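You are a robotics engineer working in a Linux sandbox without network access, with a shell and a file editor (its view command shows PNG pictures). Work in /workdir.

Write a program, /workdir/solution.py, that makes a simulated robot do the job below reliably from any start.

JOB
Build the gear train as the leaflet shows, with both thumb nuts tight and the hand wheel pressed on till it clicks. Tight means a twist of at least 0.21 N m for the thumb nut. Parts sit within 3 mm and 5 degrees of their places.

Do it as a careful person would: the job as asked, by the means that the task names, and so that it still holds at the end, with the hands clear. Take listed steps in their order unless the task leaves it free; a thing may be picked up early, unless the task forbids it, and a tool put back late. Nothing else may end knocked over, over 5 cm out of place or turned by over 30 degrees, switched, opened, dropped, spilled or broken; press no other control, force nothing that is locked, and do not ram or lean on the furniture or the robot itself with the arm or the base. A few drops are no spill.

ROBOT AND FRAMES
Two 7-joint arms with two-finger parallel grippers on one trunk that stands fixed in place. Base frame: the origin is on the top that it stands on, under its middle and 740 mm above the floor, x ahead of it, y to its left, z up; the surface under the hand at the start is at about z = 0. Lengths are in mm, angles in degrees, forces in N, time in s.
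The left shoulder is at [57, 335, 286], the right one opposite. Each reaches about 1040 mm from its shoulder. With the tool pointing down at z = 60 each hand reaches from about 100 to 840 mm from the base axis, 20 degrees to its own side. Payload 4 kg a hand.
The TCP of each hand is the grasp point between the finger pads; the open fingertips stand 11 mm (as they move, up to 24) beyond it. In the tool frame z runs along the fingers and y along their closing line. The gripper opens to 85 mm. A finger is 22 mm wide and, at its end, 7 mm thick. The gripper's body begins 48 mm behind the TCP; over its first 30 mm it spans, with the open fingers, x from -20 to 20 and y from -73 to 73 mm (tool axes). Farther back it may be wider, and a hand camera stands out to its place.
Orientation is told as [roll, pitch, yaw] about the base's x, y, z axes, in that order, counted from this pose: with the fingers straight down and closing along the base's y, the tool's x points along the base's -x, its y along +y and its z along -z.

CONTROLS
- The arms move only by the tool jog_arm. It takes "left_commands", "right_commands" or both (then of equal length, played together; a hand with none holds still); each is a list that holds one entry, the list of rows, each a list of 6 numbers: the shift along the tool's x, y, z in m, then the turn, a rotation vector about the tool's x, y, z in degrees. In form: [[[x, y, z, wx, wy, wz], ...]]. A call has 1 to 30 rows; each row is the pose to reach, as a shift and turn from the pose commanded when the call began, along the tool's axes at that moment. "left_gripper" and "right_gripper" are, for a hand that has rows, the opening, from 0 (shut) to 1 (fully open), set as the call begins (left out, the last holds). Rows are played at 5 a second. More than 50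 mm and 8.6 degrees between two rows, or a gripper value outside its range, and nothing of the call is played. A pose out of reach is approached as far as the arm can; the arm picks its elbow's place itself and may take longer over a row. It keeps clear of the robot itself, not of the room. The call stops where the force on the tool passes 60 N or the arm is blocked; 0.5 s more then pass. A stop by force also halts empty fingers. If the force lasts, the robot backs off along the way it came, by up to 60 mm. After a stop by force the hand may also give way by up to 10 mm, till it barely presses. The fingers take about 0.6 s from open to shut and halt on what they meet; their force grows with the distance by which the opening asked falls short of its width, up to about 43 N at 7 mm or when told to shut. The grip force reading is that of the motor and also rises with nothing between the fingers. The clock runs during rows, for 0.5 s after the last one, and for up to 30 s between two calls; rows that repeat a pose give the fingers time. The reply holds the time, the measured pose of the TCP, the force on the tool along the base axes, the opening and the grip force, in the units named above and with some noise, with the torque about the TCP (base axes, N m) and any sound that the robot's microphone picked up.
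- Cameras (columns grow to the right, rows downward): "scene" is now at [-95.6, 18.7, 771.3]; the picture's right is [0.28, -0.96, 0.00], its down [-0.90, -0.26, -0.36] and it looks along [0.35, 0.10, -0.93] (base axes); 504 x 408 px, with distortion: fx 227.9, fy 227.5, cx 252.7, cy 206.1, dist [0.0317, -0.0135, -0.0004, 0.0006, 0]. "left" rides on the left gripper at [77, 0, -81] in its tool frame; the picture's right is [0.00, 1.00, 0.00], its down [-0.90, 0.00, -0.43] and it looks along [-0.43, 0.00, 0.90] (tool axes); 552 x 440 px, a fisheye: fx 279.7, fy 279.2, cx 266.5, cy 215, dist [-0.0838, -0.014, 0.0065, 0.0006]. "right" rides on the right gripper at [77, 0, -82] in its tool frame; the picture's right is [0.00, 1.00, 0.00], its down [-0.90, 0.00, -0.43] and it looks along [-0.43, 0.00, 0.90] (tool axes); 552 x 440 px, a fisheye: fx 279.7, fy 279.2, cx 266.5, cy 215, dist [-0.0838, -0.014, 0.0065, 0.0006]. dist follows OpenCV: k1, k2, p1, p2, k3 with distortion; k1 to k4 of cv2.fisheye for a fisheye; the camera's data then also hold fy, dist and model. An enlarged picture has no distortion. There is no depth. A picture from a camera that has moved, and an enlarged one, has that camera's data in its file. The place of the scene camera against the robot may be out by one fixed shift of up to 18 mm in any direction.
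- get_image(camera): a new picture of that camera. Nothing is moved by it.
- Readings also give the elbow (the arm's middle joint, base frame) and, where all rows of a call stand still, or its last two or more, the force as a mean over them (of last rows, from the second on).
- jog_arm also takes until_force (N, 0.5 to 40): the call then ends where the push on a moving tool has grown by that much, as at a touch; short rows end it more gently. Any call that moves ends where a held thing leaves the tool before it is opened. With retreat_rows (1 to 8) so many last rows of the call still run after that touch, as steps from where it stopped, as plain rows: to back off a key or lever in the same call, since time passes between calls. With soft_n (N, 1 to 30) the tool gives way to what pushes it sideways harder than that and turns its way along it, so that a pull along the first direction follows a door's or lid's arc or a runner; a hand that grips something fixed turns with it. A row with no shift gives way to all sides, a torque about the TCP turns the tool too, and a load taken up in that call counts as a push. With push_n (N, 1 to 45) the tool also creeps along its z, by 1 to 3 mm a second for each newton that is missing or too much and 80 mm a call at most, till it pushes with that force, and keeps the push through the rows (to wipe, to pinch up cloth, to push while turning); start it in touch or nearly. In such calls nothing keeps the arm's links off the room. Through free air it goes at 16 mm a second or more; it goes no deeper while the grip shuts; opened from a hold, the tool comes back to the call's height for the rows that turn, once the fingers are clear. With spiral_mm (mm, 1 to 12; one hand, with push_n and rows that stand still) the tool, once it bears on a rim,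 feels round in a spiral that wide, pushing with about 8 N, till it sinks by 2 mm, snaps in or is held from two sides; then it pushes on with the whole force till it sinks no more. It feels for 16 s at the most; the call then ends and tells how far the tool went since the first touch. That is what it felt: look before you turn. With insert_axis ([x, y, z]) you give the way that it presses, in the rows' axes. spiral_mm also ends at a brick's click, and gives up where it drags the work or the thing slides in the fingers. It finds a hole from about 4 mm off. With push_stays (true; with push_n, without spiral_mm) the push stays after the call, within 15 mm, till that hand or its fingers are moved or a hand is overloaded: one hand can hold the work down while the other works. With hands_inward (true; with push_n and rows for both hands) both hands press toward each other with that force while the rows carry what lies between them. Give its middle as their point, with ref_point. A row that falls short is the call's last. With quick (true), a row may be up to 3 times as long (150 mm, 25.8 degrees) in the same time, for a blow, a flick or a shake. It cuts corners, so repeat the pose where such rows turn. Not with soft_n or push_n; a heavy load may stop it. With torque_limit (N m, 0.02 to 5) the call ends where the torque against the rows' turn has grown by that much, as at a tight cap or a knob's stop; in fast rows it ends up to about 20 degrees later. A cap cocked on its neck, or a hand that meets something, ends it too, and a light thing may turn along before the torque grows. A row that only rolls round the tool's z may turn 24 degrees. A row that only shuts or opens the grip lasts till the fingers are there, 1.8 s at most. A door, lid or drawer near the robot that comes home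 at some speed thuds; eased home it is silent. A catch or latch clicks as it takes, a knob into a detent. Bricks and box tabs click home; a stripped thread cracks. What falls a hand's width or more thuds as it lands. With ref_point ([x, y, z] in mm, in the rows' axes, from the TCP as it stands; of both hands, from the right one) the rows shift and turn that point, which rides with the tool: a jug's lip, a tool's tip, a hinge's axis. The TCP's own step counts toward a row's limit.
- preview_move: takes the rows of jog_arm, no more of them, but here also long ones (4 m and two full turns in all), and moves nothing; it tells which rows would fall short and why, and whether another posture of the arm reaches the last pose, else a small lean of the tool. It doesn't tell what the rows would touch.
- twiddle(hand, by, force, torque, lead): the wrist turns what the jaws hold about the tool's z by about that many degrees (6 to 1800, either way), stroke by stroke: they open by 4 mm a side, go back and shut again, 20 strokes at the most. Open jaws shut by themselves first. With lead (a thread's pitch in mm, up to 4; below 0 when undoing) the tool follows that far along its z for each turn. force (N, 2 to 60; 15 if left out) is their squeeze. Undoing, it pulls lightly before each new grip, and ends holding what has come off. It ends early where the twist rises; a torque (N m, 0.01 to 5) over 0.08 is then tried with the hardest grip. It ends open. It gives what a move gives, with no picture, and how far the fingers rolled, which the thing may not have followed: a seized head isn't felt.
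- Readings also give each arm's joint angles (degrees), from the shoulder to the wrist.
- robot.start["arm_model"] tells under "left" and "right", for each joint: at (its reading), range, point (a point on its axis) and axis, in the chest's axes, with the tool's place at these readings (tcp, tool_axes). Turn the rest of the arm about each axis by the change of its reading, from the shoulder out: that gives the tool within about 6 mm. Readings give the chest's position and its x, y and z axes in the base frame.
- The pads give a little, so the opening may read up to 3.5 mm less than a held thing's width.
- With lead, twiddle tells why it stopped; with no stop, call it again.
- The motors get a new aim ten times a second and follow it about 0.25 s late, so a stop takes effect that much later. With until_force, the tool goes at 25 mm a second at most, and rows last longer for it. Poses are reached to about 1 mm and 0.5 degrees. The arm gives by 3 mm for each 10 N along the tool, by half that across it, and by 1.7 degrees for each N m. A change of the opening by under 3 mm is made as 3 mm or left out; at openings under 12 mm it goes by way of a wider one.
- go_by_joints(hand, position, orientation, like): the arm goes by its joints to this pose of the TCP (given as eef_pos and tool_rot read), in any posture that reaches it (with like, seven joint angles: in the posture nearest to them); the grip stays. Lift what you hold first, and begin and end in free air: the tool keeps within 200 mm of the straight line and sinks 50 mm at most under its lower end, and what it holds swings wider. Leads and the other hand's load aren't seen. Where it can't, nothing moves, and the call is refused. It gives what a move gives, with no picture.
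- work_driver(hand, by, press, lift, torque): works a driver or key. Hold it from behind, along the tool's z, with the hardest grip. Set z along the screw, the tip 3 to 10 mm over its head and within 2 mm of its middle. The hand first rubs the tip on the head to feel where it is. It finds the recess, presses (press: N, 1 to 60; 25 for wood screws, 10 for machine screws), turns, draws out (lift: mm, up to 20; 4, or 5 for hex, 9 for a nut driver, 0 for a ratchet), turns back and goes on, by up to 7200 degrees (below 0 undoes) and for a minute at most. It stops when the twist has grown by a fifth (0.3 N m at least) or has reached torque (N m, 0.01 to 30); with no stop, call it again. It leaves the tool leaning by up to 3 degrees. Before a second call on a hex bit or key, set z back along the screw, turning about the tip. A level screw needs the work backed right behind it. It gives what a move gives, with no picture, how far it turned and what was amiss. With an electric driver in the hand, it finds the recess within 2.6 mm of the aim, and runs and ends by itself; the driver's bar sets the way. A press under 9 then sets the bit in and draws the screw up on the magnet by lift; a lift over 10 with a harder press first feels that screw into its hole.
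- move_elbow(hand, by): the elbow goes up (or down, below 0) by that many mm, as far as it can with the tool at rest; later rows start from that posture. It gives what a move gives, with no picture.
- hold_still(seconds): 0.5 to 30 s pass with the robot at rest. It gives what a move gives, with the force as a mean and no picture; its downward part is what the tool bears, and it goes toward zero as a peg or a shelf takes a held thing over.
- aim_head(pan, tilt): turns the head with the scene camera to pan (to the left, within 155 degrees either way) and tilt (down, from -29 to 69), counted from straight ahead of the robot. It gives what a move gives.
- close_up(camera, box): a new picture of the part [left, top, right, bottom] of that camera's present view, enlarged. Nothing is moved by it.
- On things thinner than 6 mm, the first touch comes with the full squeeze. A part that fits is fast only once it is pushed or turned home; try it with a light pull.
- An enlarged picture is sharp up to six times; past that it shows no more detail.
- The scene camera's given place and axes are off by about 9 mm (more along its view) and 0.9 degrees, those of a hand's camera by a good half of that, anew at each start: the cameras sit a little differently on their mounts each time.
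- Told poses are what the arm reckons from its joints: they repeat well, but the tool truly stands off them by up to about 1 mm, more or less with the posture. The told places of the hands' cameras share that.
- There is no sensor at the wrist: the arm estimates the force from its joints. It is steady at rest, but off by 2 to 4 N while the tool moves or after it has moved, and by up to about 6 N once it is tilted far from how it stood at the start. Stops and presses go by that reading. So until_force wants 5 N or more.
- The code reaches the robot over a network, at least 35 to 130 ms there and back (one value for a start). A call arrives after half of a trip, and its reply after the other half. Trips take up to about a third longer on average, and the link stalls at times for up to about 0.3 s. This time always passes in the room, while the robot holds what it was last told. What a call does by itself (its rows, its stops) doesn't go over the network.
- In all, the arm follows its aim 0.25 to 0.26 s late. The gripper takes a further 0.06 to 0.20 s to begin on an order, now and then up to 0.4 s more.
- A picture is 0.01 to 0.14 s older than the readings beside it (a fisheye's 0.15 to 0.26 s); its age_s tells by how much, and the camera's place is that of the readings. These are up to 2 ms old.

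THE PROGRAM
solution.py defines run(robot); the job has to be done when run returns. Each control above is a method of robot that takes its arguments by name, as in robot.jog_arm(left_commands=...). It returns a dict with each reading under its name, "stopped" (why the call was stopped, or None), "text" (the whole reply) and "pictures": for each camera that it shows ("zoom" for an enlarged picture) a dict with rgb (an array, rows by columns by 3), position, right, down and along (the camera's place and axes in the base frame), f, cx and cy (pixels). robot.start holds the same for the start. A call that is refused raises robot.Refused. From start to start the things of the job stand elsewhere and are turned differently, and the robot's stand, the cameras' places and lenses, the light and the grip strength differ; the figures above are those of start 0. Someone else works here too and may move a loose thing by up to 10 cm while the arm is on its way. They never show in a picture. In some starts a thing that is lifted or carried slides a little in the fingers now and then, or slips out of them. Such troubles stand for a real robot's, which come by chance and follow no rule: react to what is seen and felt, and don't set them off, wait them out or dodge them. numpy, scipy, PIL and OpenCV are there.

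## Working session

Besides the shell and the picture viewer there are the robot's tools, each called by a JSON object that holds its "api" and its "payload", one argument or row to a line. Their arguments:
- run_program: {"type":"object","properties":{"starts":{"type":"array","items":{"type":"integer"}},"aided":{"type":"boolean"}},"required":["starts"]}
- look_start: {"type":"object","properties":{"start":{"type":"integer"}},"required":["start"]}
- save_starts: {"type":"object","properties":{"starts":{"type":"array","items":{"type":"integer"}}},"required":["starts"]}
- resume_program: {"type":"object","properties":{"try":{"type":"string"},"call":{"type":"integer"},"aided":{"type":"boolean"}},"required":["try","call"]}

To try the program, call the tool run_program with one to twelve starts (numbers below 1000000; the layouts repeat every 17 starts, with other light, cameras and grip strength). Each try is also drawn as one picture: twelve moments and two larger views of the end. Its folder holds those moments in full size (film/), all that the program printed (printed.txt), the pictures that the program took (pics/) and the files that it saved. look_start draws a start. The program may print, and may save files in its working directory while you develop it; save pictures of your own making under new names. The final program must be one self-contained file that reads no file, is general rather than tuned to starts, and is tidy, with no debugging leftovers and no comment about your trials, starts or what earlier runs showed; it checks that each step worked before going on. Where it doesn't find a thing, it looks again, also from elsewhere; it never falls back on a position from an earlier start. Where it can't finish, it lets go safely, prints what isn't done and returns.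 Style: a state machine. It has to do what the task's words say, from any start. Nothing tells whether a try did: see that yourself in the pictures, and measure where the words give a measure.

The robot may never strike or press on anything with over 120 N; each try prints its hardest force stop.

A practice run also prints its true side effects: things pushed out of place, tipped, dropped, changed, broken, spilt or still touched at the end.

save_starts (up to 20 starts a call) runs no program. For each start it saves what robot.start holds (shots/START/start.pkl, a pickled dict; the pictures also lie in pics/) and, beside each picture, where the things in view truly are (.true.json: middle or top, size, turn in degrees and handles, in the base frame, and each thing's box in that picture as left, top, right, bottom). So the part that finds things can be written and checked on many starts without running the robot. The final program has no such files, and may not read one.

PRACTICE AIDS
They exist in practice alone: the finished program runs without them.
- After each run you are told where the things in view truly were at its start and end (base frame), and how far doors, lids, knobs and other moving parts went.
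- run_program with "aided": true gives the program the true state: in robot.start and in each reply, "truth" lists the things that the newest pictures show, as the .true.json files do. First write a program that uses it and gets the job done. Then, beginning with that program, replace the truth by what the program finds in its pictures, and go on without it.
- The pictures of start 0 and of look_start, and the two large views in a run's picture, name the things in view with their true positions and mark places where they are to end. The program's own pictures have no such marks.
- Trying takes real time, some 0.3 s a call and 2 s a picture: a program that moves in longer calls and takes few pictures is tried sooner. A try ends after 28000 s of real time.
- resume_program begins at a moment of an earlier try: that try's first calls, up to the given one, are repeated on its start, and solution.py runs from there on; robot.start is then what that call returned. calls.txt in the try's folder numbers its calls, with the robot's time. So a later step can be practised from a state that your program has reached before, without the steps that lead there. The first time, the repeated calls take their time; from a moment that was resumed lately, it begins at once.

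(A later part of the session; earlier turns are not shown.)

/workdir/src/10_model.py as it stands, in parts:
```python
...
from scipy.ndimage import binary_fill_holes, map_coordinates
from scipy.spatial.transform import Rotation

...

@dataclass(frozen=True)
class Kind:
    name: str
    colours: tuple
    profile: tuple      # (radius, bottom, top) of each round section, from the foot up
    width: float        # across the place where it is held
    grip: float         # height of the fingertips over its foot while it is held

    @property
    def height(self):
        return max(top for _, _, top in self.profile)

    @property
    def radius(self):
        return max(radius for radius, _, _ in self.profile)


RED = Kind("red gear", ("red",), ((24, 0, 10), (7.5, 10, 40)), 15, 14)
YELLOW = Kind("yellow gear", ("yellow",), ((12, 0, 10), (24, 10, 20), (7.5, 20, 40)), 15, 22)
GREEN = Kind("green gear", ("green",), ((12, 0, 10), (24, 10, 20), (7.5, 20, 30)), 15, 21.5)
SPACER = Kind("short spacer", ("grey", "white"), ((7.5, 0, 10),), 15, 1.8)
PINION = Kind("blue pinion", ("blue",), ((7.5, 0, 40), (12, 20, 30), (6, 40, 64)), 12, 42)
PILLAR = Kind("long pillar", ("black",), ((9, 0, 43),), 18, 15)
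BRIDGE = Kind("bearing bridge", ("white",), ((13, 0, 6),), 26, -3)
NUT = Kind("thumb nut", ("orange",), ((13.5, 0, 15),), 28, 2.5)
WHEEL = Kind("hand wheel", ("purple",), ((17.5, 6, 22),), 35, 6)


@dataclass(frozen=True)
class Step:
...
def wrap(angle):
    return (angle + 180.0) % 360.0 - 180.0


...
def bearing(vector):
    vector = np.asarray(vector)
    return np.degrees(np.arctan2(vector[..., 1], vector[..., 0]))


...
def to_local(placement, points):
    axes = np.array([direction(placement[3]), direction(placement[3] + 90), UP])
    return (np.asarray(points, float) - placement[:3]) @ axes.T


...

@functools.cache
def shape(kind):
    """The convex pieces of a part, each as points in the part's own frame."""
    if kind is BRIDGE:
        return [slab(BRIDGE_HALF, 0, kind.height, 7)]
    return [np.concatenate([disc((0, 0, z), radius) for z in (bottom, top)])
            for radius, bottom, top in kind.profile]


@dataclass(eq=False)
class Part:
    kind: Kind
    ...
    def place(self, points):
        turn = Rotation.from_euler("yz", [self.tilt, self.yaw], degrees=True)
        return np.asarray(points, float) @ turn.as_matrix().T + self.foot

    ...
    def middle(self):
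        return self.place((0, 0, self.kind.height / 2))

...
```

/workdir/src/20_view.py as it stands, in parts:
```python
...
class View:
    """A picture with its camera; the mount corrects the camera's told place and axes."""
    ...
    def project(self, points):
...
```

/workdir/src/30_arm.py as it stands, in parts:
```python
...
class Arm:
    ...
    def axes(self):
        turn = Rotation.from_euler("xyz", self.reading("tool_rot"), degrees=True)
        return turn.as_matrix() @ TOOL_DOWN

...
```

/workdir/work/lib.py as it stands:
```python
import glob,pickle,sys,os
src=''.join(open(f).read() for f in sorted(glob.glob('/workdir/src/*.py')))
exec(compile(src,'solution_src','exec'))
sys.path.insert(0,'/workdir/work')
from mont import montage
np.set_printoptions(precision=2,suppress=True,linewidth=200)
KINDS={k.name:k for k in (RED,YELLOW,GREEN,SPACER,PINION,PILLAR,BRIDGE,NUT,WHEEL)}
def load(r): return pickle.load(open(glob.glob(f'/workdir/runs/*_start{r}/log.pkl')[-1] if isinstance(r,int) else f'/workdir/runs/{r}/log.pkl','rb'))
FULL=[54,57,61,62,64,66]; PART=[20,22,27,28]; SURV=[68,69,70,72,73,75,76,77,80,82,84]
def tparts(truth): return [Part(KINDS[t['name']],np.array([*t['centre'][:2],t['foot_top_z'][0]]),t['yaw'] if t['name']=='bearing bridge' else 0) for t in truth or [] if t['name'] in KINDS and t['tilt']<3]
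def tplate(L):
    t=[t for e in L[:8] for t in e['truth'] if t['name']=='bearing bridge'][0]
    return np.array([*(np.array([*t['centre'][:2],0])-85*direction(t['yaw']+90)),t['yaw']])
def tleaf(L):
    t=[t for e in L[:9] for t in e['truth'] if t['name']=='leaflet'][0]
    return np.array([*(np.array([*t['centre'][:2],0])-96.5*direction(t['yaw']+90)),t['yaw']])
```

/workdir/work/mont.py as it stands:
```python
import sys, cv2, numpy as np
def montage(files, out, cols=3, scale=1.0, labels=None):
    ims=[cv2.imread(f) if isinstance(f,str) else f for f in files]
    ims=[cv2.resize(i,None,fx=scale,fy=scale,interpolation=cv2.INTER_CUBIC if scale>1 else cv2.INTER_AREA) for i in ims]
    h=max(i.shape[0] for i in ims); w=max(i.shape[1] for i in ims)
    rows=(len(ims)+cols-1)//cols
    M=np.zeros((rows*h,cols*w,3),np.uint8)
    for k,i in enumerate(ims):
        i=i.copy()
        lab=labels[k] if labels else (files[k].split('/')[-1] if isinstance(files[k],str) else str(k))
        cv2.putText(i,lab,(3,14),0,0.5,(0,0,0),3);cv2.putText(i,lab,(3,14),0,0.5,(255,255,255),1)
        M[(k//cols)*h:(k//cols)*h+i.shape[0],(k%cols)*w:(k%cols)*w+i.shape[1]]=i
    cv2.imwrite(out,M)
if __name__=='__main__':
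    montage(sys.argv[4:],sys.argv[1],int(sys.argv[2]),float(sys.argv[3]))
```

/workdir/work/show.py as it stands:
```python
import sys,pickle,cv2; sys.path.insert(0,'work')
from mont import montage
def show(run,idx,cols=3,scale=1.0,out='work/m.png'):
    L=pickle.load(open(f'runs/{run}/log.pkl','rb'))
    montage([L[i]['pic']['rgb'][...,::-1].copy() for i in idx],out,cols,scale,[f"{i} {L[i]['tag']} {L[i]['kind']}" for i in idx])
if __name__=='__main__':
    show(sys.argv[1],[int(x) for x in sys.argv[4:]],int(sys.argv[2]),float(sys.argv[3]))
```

View /workdir/work/m.png

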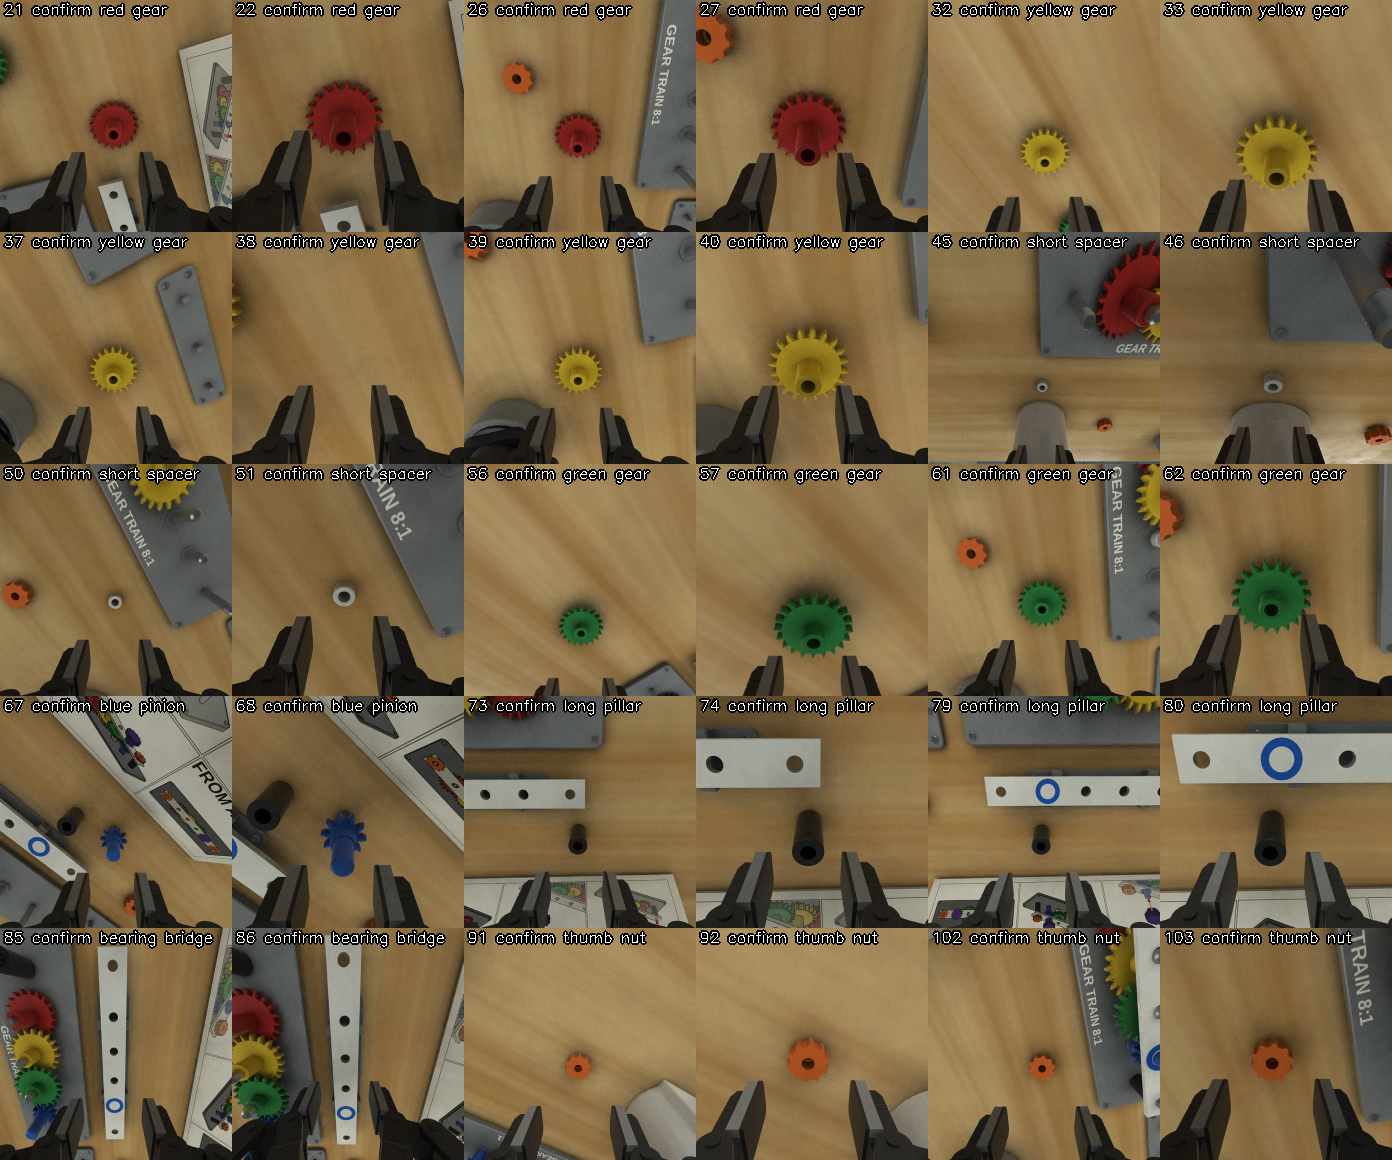

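View /workdir/work/m1.png

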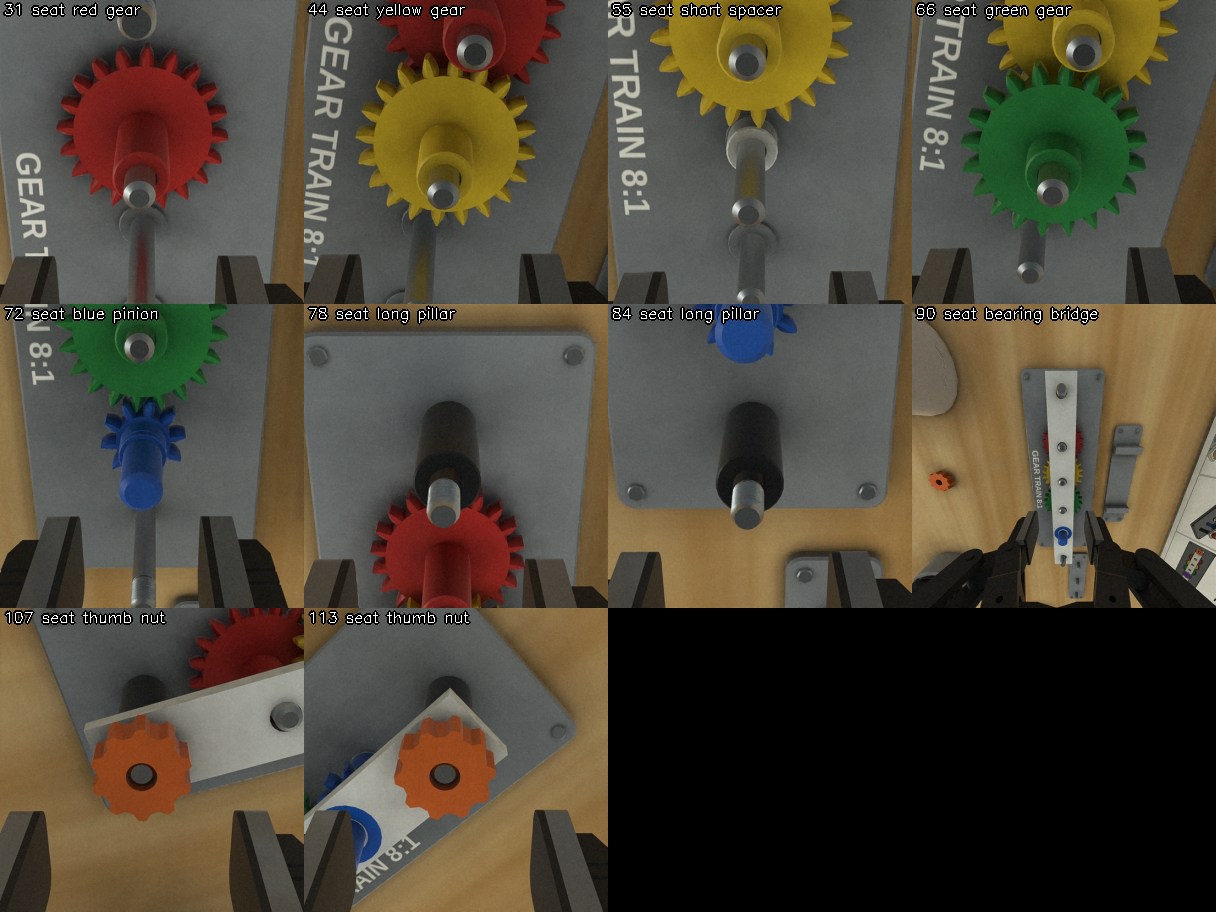

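```bash
cd /workdir; python3 - <<'E'
import sys; sys.path.insert(0,'work')
from lib import *
allp=[]
for r in sorted(FULL+PART+SURV,key=lambda r:r%17):
    L=load(r); pl=tplate(L); lf=tleaf(L)
    P=np.array([to_local(pl,p.foot) for p in tparts(L[0]['truth'])])
    print(r%17,r,pl.round(0),to_local(pl,lf[:3]).round(0)[:2],round(wrap(lf[3]-pl[3]),1),[sum(e['tag']=='cal' and e['cam']==c for e in L) for c in('left','right')],len(P),P.min(0)[:2].round(0),P.max(0)[:2].round(0))
E
grep -n "hand wheel" -A14 runs/015_start66/detail.txt | tail -32 | cut -c1-260
python3 work/show.py 015_start54 4 0.55 114 115 116 118
```

```text
314:CARRY hand wheel cpu 4
315-  366 927.2 r [262.7  86.2 122.9  45.1  -0.2] w35.9 F[ 0.9 -2.5 -0.4]    | [263.0, 87.0, 103.0] rel [ 0.8 -0.2 19.9] tilt 1 z [92.0, 115.0]
316:ALIGN hand wheel cpu 4
317-  369 929.3 r [262.9  85.3 110.9  45.1  -0.2] w35.9 F[ 0.3 -2.   0.6]    | [263.0, 86.0, 91.0] rel [ 0.6 -0.5 19.9] tilt 0 z [80.0, 102.0]
318-  370 930.3 r [262.8  85.7 112.2  44.8  -0.1] w35.9 F[ 0.4 -2.5  0.3]    | [263.0, 86.0, 93.0] rel [ 0.4 -0.  19.2] tilt 0 z [81.0, 104.0]
319:SEAT hand wheel cpu 4
320-  371 931.8 r [262.9  86.6 106.7  44.8  -0.1] w35.9 F[ 0.9 -2.1  0.1] {'until_force': 9.0} row 5 (right hand): the force on the tool changed by as much as was asked; the commanded p  | [263.0, 87.0, 87.0] rel [ 0.4 -0.2 19.7] tilt 0 z [76.0, 98.0]
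321-  372 936.3 r [261.   85.4  97.8  44.9  -0.1] w35.9 F[ 1.2 -2.   1.5] {'push_n': 10, 'spiral_mm': 3} stopped in row 5 (right hand): it sank and bears again, or is hel ['the right tool went since the first touch: [-2.3, -1.4, -8.8]'] | [261.0, 86.0, 78.0] r
322-  373 937.9 r [261.   85.5  97.8  44.9  -0.1] w49.1 F[ 1.2 -1.6  0.2] {'right_gripper': 0.5764705882352941}   | [262.0, 86.0, 78.0] rel [ 1.1  0.2 19.8] tilt 0 z [67.0, 89.0]
323-  374 938.9 r [261.   85.5 127.7  44.9   0.2] w49.1 F[ 0.9 -1.7  0.1]    | [262.0, 86.0, 78.0] rel [ 0.9  0.3 49.7] tilt 0 z [67.0, 89.0]
324:PRESS hand wheel cpu 4
325-  375 940.8 r [261.4  85.3 127.7  44.9  -0.1] w0.0 F[ 0.9 -1.6  0.2] {'right_gripper': 0.0}   | [262.0, 86.0, 78.0] rel [ 1.   0.1 49.7] tilt 0 z [67.0, 89.0]
326-  376 941.8 r [262.7  86.  117.1  44.9   0.2] w0.0 F[ 1.2 -2.6  0.5]    | [262.0, 86.0, 78.0] rel [-0.6 -0.6 39.1] tilt 0 z [67.0, 89.0]
327-  377 943.1 r [262.9  86.7 112.9  44.9   0.2] w0.0 F[ 0.1 -3.6  6.5] {'until_force': 9.0}   | [263.0, 86.0, 78.0] rel [-0.5  0.5 34.9] tilt 0 z [67.0, 89.0]
328-  378 946.7 r [262.7  87.7 111.3  44.9   0.1] w0.0 F[ -4.1 -11.5  45.3] {'push_n': 45.0}  ['heard: snap'] | [263.0, 87.0, 77.0] rel [-0.3  0.7 34.3] tilt 1 z [65.0, 88.0]
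329-  379 947.7 r [262.8  86.9 111.7  44.9   0.2] w0.0 F[-0.8 -4.  12.9]    | [263.0, 86.0, 77.0] rel [-0.6  0.7 34.7] tilt 1 z [66.0, 88.0]
330-SETBACK the right arm fell short
331:RECOVER hand wheel cpu 4
332-  380 949.7 r [262.8  86.9 112.   44.9   0.2] w16.0 F[ 0.6 -2.3  1.3] {'right_gripper': 0.18823529411764706}   | [263.0, 85.0, 77.0] rel [-1.3  1.4 35. ] tilt 0 z [66.0, 88.0]
333-  381 950.6 r [262.9  85.9 121.4  44.9   0.2] w16.0 F[ 1.  -2.7 -0.4]    | [263.0, 85.0, 77.0] rel [-0.7  0.6 44.4] tilt 0 z [66.0, 88.0]
334-SETBACK the right arm fell short
335:RECOVER hand wheel cpu 4
336-  382 952.2 r [262.9  85.9 121.3  44.9   0.2] w31.9 F[ 1.  -2.7 -0.4] {'right_gripper': 0.3764705882352941}   | [263.0, 85.0, 77.0] rel [-0.7  0.6 44.3] tilt 0 z [66.0, 88.0]
337-  383 953.2 r [262.6  85.9 127.6  44.8   0.2] w31.9 F[ 0.5 -2.3 -0.5]    | [263.0, 85.0, 77.0] rel [-0.5  0.8 50.6] tilt 0 z [66.0, 88.0]
338-  384 957.2 r [ 293.  -178.3  327.4  -72.8   -0.2] w31.9 F[ 0.2 -1.6 -0.3]    | [263.0, 85.0, 77.0] rel [-259.5  -50.5  251. ] tilt 0 z [66.0, 88.0]
339-  385 961.1 r [ 116.5 -645.4  340.4  -79.8   -0.1] w31.9 F[ 1.5 -1.6  0.7]    | [263.0, 85.0, 77.0] rel [-692.5 -272.6  265.6] tilt 0 z [66.0, 88.0]
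340-   go_by_joints [-69.3   1.2  11.3  99.3  -0.5  79.5   0.7] 
341:CALIBRATE hand wheel cpu 4
342:FIND hand wheel cpu 4
343:SEARCH hand wheel cpu 4
344:FINISH hand wheel cpu 4
345-END cpu 4.595047838Traceback (most recent call last):
  File "<stdin>", line 5, in <module>
  File "/workdir/work/lib.py", line 15, in tleaf
    t=[t for e in L[:9] for t in e['truth'] if t['name']=='leaflet'][0]
      ~~~~~~~~~~~~~~~~~~~~~~~~~~~~~~~~~~~~~~~~~~~~~~~~~~~~~~~~~~~~~~^^^
IndexError: list index out of range
```

View /workdir/work/m.png

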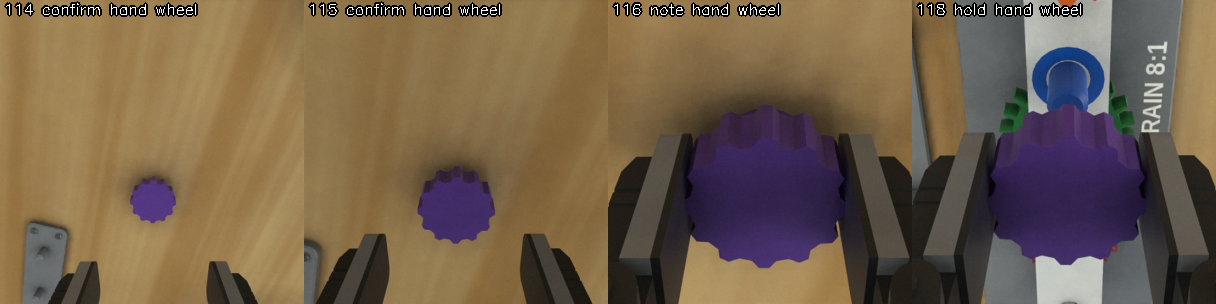

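```bash
cd /workdir; python3 - <<'E'
import re
s=open('work/lib.py').read()
s=s.replace("t=[t for e in L[:9] for t in e['truth'] if t['name']=='leaflet'][0]","t=([t for e in L for t in e['truth'] or [] if t['name']=='leaflet']+[None])[0]\n    if t is None: return np.full(4,np.nan)")
open('work/lib.py','w').write(s)
E
python3 - <<'E'
import sys; sys.path.insert(0,'work')
from lib import *
for r in sorted(FULL+PART+SURV,key=lambda r:r%17):
    L=load(r); pl=tplate(L); lf=tleaf(L)
    P=np.array([to_local(pl,p.foot) for p in tparts(L[0]['truth'])])
    print(r%17,r,pl.round(0),to_local(pl,lf[:3]).round(0)[:2],round(wrap(lf[3]-pl[3]),1),[sum(e['tag']=='cal' and e['cam']==c for e in L) for c in('left','right')],len(P),P.min(0)[:2].round(0),P.max(0)[:2].round(0),[(e['tag'],e['cam']) for e in L].count(('refresh','scene')))
E
```

```text
0 68 [ 230.  124.    0. -135.] [-90. 186.] -1.0 [5, 5] 11 [-212. -174.] [409. 181.] 14
1 69 [ 301.  124.    0. -135.] [-11. 179.] 0.0 [5, 5] 11 [-325. -152.] [308. 146.] 14
2 70 [ 265.   88.    0. -135.] [ -2. 181.] 2.0 [5, 5] 11 [-322. -153.] [264. 134.] 14
3 54 [225. 200.   0. -90.] [-13. 189.] 1.0 [5, 5] 11 [-377. -177.] [353. 148.] 35
3 20 [225. 200.   0. -90.] [-13. 189.] 1.0 [4, 6] 11 [-377. -177.] [353. 148.] 2
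4 72 [ 301. -194.    0.  -45.] [  0. 186.] 0.0 [5, 5] 11 [-346. -155.] [287. 156.] 14
5 22 [ 301. -124.    0.  -45.] [ 63. 180.] 1.0 [6, 6] 11 [-325. -112.] [381. 217.] 2
5 73 [ 301. -124.    0.  -45.] [ 63. 180.] 1.0 [5, 5] 11 [-325. -112.] [381. 217.] 14
6 57 [ 301. -194.    0.  -45.] [  0. 186.] 0.0 [5, 5] 11 [-331. -124.] [328. 142.] 28
7 75 [ 301.  124.    0. -135.] [ -9. 186.] 1.0 [5, 5] 11 [-320. -141.] [376. 149.] 14
8 76 [ 301.  124.    0. -135.] [ -3. 192.] -1.0 [5, 5] 11 [-298.  -84.] [425. 195.] 14
9 77 [ 230.   53.    0. -135.] [-14. 178.] 2.0 [5, 5] 11 [-311. -171.] [392. 149.] 14
10 61 [ 301.  124.    0. -135.] [  1. 187.] 0.0 [5, 5] 11 [-265. -245.] [368. 147.] 28
10 27 [ 301.  124.    0. -135.] [  1. 187.] 0.0 [6, 6] 11 [-265. -245.] [368. 147.] 2
11 62 [ 301.  124.    0. -135.] [-13. 190.] 1.0 [5, 5] 11 [-180. -170.] [397. 203.] 35
11 28 [ 301.  124.    0. -135.] [-13. 190.] 1.0 [6, 6] 11 [-180. -170.] [397. 203.] 1
12 80 [ 301.  124.    0. -135.] [  1. 187.] 0.0 [5, 5] 11 [-326. -138.] [223. 146.] 14
13 64 [ 301.  124.    0. -135.] [ 77. 148.] -2.0 [5, 5] 11 [-272. -114.] [368. 122.] 28
14 82 [ 301.  124.    0. -135.] [ 17. 192.] 1.0 [5, 5] 11 [-252. -221.] [335. 122.] 14
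15 66 [ 301.  124.    0. -135.] [  1. 187.] 0.0 [5, 5] 11 [-335.  -97.] [360. 159.] 28
16 84 [ 301.  194.    0. -135.] [ 24. 190.] -1.0 [5, 5] 11 [-317. -136.] [387. 197.] 14
```

```bash
cd /workdir; cp -r src work/src_ctx3; python3 - <<'E'
import re
s=open('src/10_model.py').read()
s=s.replace('''    grip: float         # height of the fingertips over its foot while it is held
''','''    grip: float         # height of the fingertips over its foot while it is held
    falls: tuple = ()   # the tilts at which it may come to rest after a fall
''')
s=s.replace('''        return max(radius for radius, _, _ in self.profile)

''','''        return max(radius for radius, _, _ in self.profile)

    @property
    def centre(self):
        """The height of its centre of mass."""
        radii, bottoms, tops = np.transpose(self.profile)
        return np.average((bottoms + tops) / 2, weights=radii ** 2 * (tops - bottoms))

''',1)
a=s.index('RED = Kind('); b=s.index('@dataclass(frozen=True)\nclass Step')
s=s[:a]+'''RED = Kind("red gear", ("red",), ((24, 0, 10), (7.5, 10, 40)), 15, 14, (122,))
YELLOW = Kind("yellow gear", ("yellow",), ((12, 0, 10), (24, 10, 20), (7.5, 20, 40)), 15, 22,
              (50, 133))
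GREEN = Kind("green gear", ("green",), ((12, 0, 10), (24, 10, 20), (7.5, 20, 30)), 15, 21.5,
             (50, 152, 180))
SPACER = Kind("short spacer", ("grey", "white"), ((7.5, 0, 10),), 15, 1.8, (90,))
PINION = Kind("blue pinion", ("blue",), ((7.5, 0, 40), (12, 20, 30), (6, 40, 64)), 12, 42,
              (76, 101))
PILLAR = Kind("long pillar", ("black",), ((9, 0, 43),), 18, 15, (90,))
BRIDGE = Kind("bearing bridge", ("white",), ((13, 0, 6),), 26, -3)
NUT = Kind("thumb nut", ("orange",), ((13.5, 0, 15),), 28, 2.5, (90,))
WHEEL = Kind("hand wheel", ("purple",), ((17.5, 6, 22),), 35, 6, (90,))


'''+s[b:]
s=s.replace("return self.place((0, 0, self.kind.height / 2))","return self.place((0, 0, self.kind.centre))")
s=s.replace('''    @property
    def fallen(self):
        return abs(self.tilt) > 12
''','''    @property
    def fallen(self):
        return abs(self.tilt) > 12

    def moved(self, shift, yaw=0.0, tilt=0.0):
        """The part as it lies after a shift and a turn about its middle."""
        turned = replace(self, yaw=self.yaw + yaw, tilt=self.tilt + tilt)
        return replace(turned, foot=self.foot + shift + self.middle - turned.middle)
''')
open('src/10_model.py','w').write(s)
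E
python3 - <<'E'
import sys; sys.path.insert(0,'/workdir/work')
from lib import *
from scipy.spatial import ConvexHull
for k in KINDS.values():
    if k is BRIDGE: continue
    pts=np.array([(sg*r,z) for r,b,t in k.profile for z in(b,t) for sg in(1,-1)])
    h=ConvexHull(pts); c=np.array([0,k.centre]); out=[]
    for (i,j),eq in zip(h.simplices,h.equations):
        a,b=pts[i],pts[j]; u=(c-a)@(b-a)/((b-a)@(b-a))
        if eq[0]>=-1e-6 and 0<u<1: out.append((round(math.degrees(math.atan2(eq[0],-eq[1]))),round(-(eq[:2]@c+eq[2]),1),round(u,2)))
    print(k.name,round(k.centre,1),out)
E
```

```text
red gear 9.5 [(0, np.float64(9.5), np.float64(0.5)), (-180, np.float64(30.5), np.float64(0.5)), (90, np.float64(24.0), np.float64(0.05)), (119, np.float64(21.3), np.float64(0.33))]
yellow gear 15.3 [(-180, np.float64(24.7), np.float64(0.5)), (40, np.float64(19.4), np.float64(0.04)), (90, np.float64(24.0), np.float64(0.47)), (130, np.float64(21.5), np.float64(0.45)), (0, np.float64(15.3), np.float64(0.5))]
green gear 13.9 [(90, np.float64(24.0), np.float64(0.61)), (149, np.float64(17.7), np.float64(0.9)), (0, np.float64(13.9), np.float64(0.5)), (-180, np.float64(16.1), np.float64(0.5))]
short spacer 5.0 [(0, np.float64(5.0), np.float64(0.5)), (90, np.float64(7.5), np.float64(0.5)), (-180, np.float64(5.0), np.float64(0.5))]
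blue pinion 27.7 [(-180, np.float64(36.3), np.float64(0.5)), (90, np.float64(12.0), np.float64(0.23)), (0, np.float64(27.7), np.float64(0.5))]
long pillar 21.5 [(0, np.float64(21.5), np.float64(0.5)), (90, np.float64(9.0), np.float64(0.5)), (-180, np.float64(21.5), np.float64(0.5))]
thumb nut 7.5 [(0, np.float64(7.5), np.float64(0.5)), (90, np.float64(13.5), np.float64(0.5)), (-180, np.float64(7.5), np.float64(0.5))]
hand wheel 14.0 [(0, np.float64(8.0), np.float64(0.5)), (90, np.float64(17.5), np.float64(0.5)), (-180, np.float64(8.0), np.float64(0.5))]
```

```bash
cd /workdir; python3 - <<'E'
s=open('src/10_model.py').read()
s=s.replace('''    falls: tuple = ()   # the tilts at which it may come to rest after a fall
''','')
a=s.index('RED = Kind('); b=s.index('@dataclass(frozen=True)\nclass Step')
s=s[:a]+'''RED = Kind("red gear", ("red",), ((24, 0, 10), (7.5, 10, 40)), 15, 14)
YELLOW = Kind("yellow gear", ("yellow",), ((12, 0, 10), (24, 10, 20), (7.5, 20, 40)), 15, 22)
GREEN = Kind("green gear", ("green",), ((12, 0, 10), (24, 10, 20), (7.5, 20, 30)), 15, 21.5)
SPACER = Kind("short spacer", ("grey", "white"), ((7.5, 0, 10),), 15, 1.8)
PINION = Kind("blue pinion", ("blue",), ((7.5, 0, 40), (12, 20, 30), (6, 40, 64)), 12, 42)
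PILLAR = Kind("long pillar", ("black",), ((9, 0, 43),), 18, 15)
BRIDGE = Kind("bearing bridge", ("white",), ((13, 0, 6),), 26, -3)
NUT = Kind("thumb nut", ("orange",), ((13.5, 0, 15),), 28, 2.5)
WHEEL = Kind("hand wheel", ("purple",), ((9, 0, 6), (17.5, 6, 22)), 35, 6)


'''+s[b:]
s=s.replace('''@dataclass(eq=False)
class Part:''','''@functools.cache
def falls(kind):
    """The tilts at which a round part may come to rest after a fall."""
    section = [(side * radius, z) for radius, *ends in kind.profile for z in ends for side in (1, -1)]
    return {round(abs(bearing((-z, x)))) for x, z, _ in ConvexHull(section).equations} - {0}


@dataclass(eq=False)
class Part:''')
s=s.replace("from scipy.spatial.transform","from scipy.spatial import ConvexHull\nfrom scipy.spatial.transform")
open('src/10_model.py','w').write(s)
E
grep -n "hand wheel" shots/0/pics/*scene*.true.json | head -2; python3 - <<'E'
import json,glob
for t in (lambda j: j if isinstance(j,list) else j.get('things',j))(json.load(open(glob.glob('/workdir/shots/0/pics/*scene*.true.json')[0]))):
    print(t if isinstance(t,str) else {k:v for k,v in t.items() if k not in('box',)})
E
python3 - <<'E'
import sys; sys.path.insert(0,'/workdir/work')
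from lib import *
from show import show
ims=[]
for r in FULL:
    L=load(r)
    for e in L:
        if e['tag'] in('cal','confirm') and e['kind']!='hand wheel':
            for t in e['truth']:
                if t['name']=='hand wheel':
                    v=View(e['pic']); c=np.array(t['centre'],float); d=c-v.position
                    el=np.degrees(np.arctan2(-d[2],np.hypot(d[0],d[1]))); p=v.project(c); s=v.focal[0]/(d@v.axes[2])
                    if el<42 and 50<p[0]<500 and 50<p[1]<500 and d@v.axes[2]>0:
                        h=int(35*s); x,y=p.astype(int)
                        im=e['pic']['rgb'][max(0,y-h):y+h,max(0,x-h):x+h,::-1]
                        ims.append((el,cv2.resize(im,(240,240),interpolation=cv2.INTER_CUBIC)))
ims.sort(key=lambda a:a[0]); print([round(a[0]) for a in ims])
montage([a[1] for a in ims[:5]],'/workdir/work/m.png',5,1.0,[str(round(a[0])) for a in ims[:5]])
E
```

```text
1:{"time_s": 0.0, "things": [{"name": "red gear", "centre": [150.0, 290.0, 20.0], "size": [52.0, 52.0, 40.0], "yaw": -40.0, "tilt": 0, "foot_top_z": [0.0, 40.0], "box": [193, 194, 208, 208]}, {"name": "yellow gear", "centre": [336.0, 273.0, 20.0], "size": [52.0, 52.0, 40.0], "yaw": 40.0, "tilt": 0, "foot_top_z": [0.0, 40.0], "box": [214, 153, 228, 165]}, {"name": "green gear", "centre": [461.0, 193.0, 15.0], "size": [52.0, 52.0, 30.0], "yaw": 94.0, "tilt": 0, "foot_top_z": [0.0, 30.0], "box": [243, 132, 257, 145]}, {"name": "short spacer", "centre": [235.0, 225.0, 5.0], "size": [15.0, 15.0, 10.0], "yaw": -158.0, "tilt": 0, "foot_top_z": [0.0, 10.0]}, {"name": "blue pinion", "centre": [39.0, 121.0, 32.0], "size": [28.0, 27.0, 64.0], "yaw": 21.0, "tilt": 0, "foot_top_z": [0.0, 64.0], "box": [231, 237, 239, 245]}, {"name": "long pillar", "centre": [133.0, 128.0, 21.0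], "size": [18.0, 18.0, 43.0], "yaw": 23.0, "tilt": 0, "foot_top_z": [0.0, 43.0], "box": [238, 212, 244, 220]}, {"name": "long pillar", "centre": [148.0, -214.0, 21.0], "size": [18.0, 18.0, 43.0], "yaw": 141.0, "tilt": 0, "foot_top_z": [0.0, 43.0], "box": [335, 235, 345, 243]}, {"name": "bearing bridge", "centre": [290.0, 64.0, 19.0], "size": [224.0, 26.0, 6.0], "yaw": -135.0, "tilt": 0, "foot_top_z": [16.0, 22.0], "box": [253, 157, 290, 208]}, {"name": "thumb nut", "centre": [170.0, -124.0, 8.0], "size": [28.0, 27.0, 15.0], "yaw": -27.0, "tilt": 0, "foot_top_z": [0.0, 15.0], "box": [309, 222, 318, 230]}, {"name": "thumb nut", "centre": [14.0, -239.0, 8.0], "size": [28.0, 27.0, 15.0], "yaw": -17.0, "tilt": 0, "foot_top_z": [0.0, 15.0], "box": [335, 277, 345, 286]}, {"name": "hand wheel", "centre": [216.0, -77.0, 11.0], "size": [35.0, 35.0, 22.0], "yaw": -32.0, "tilt": 0, "foot_top_z": [0.0, 22.0], "box": [298, 205, 309, 216]}, {"name": "leaflet", "centre": [492.0, -13.0, 133.0], "size": [420.0, 193.0, 265.0], "yaw": -136.0, "tilt": 0, "foot_top_z": [0.0, 265.0], "box": [256, 42, 380, 198]}, {"name": "cordless heat gun power switch", "centre": [623.0, -314.0, 195.0], "handles": [[623.0, -314.0, 198.0]], "moves": "turns", "axis": [0.42, 0.91, 0.0], "pivot": [624.0, -314.0, 193.0], "now": -12.0, "shut_open": [-12.0, 12.0], "box": [407, 95, 416, 103]}]}
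{'name': 'red gear', 'centre': [150.0, 290.0, 20.0], 'size': [52.0, 52.0, 40.0], 'yaw': -40.0, 'tilt': 0, 'foot_top_z': [0.0, 40.0]}
{'name': 'yellow gear', 'centre': [336.0, 273.0, 20.0], 'size': [52.0, 52.0, 40.0], 'yaw': 40.0, 'tilt': 0, 'foot_top_z': [0.0, 40.0]}
{'name': 'green gear', 'centre': [461.0, 193.0, 15.0], 'size': [52.0, 52.0, 30.0], 'yaw': 94.0, 'tilt': 0, 'foot_top_z': [0.0, 30.0]}
{'name': 'short spacer', 'centre': [235.0, 225.0, 5.0], 'size': [15.0, 15.0, 10.0], 'yaw': -158.0, 'tilt': 0, 'foot_top_z': [0.0, 10.0]}
{'name': 'blue pinion', 'centre': [39.0, 121.0, 32.0], 'size': [28.0, 27.0, 64.0], 'yaw': 21.0, 'tilt': 0, 'foot_top_z': [0.0, 64.0]}
{'name': 'long pillar', 'centre': [133.0, 128.0, 21.0], 'size': [18.0, 18.0, 43.0], 'yaw': 23.0, 'tilt': 0, 'foot_top_z': [0.0, 43.0]}
{'name': 'long pillar', 'centre': [148.0, -214.0, 21.0], 'size': [18.0, 18.0, 43.0], 'yaw': 141.0, 'tilt': 0, 'foot_top_z': [0.0, 43.0]}
{'name': 'bearing bridge', 'centre': [290.0, 64.0, 19.0], 'size': [224.0, 26.0, 6.0], 'yaw': -135.0, 'tilt': 0, 'foot_top_z': [16.0, 22.0]}
{'name': 'thumb nut', 'centre': [170.0, -124.0, 8.0], 'size': [28.0, 27.0, 15.0], 'yaw': -27.0, 'tilt': 0, 'foot_top_z': [0.0, 15.0]}
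{'name': 'thumb nut', 'centre': [14.0, -239.0, 8.0], 'size': [28.0, 27.0, 15.0], 'yaw': -17.0, 'tilt': 0, 'foot_top_z': [0.0, 15.0]}
{'name': 'hand wheel', 'centre': [216.0, -77.0, 11.0], 'size': [35.0, 35.0, 22.0], 'yaw': -32.0, 'tilt': 0, 'foot_top_z': [0.0, 22.0]}
{'name': 'leaflet', 'centre': [492.0, -13.0, 133.0], 'size': [420.0, 193.0, 265.0], 'yaw': -136.0, 'tilt': 0, 'foot_top_z': [0.0, 265.0]}
{'name': 'cordless heat gun power switch', 'centre': [623.0, -314.0, 195.0], 'handles': [[623.0, -314.0, 198.0]], 'moves': 'turns', 'axis': [0.42, 0.91, 0.0], 'pivot': [624.0, -314.0, 193.0], 'now': -12.0, 'shut_open': [-12.0, 12.0]}
[35, 40, 41]
```

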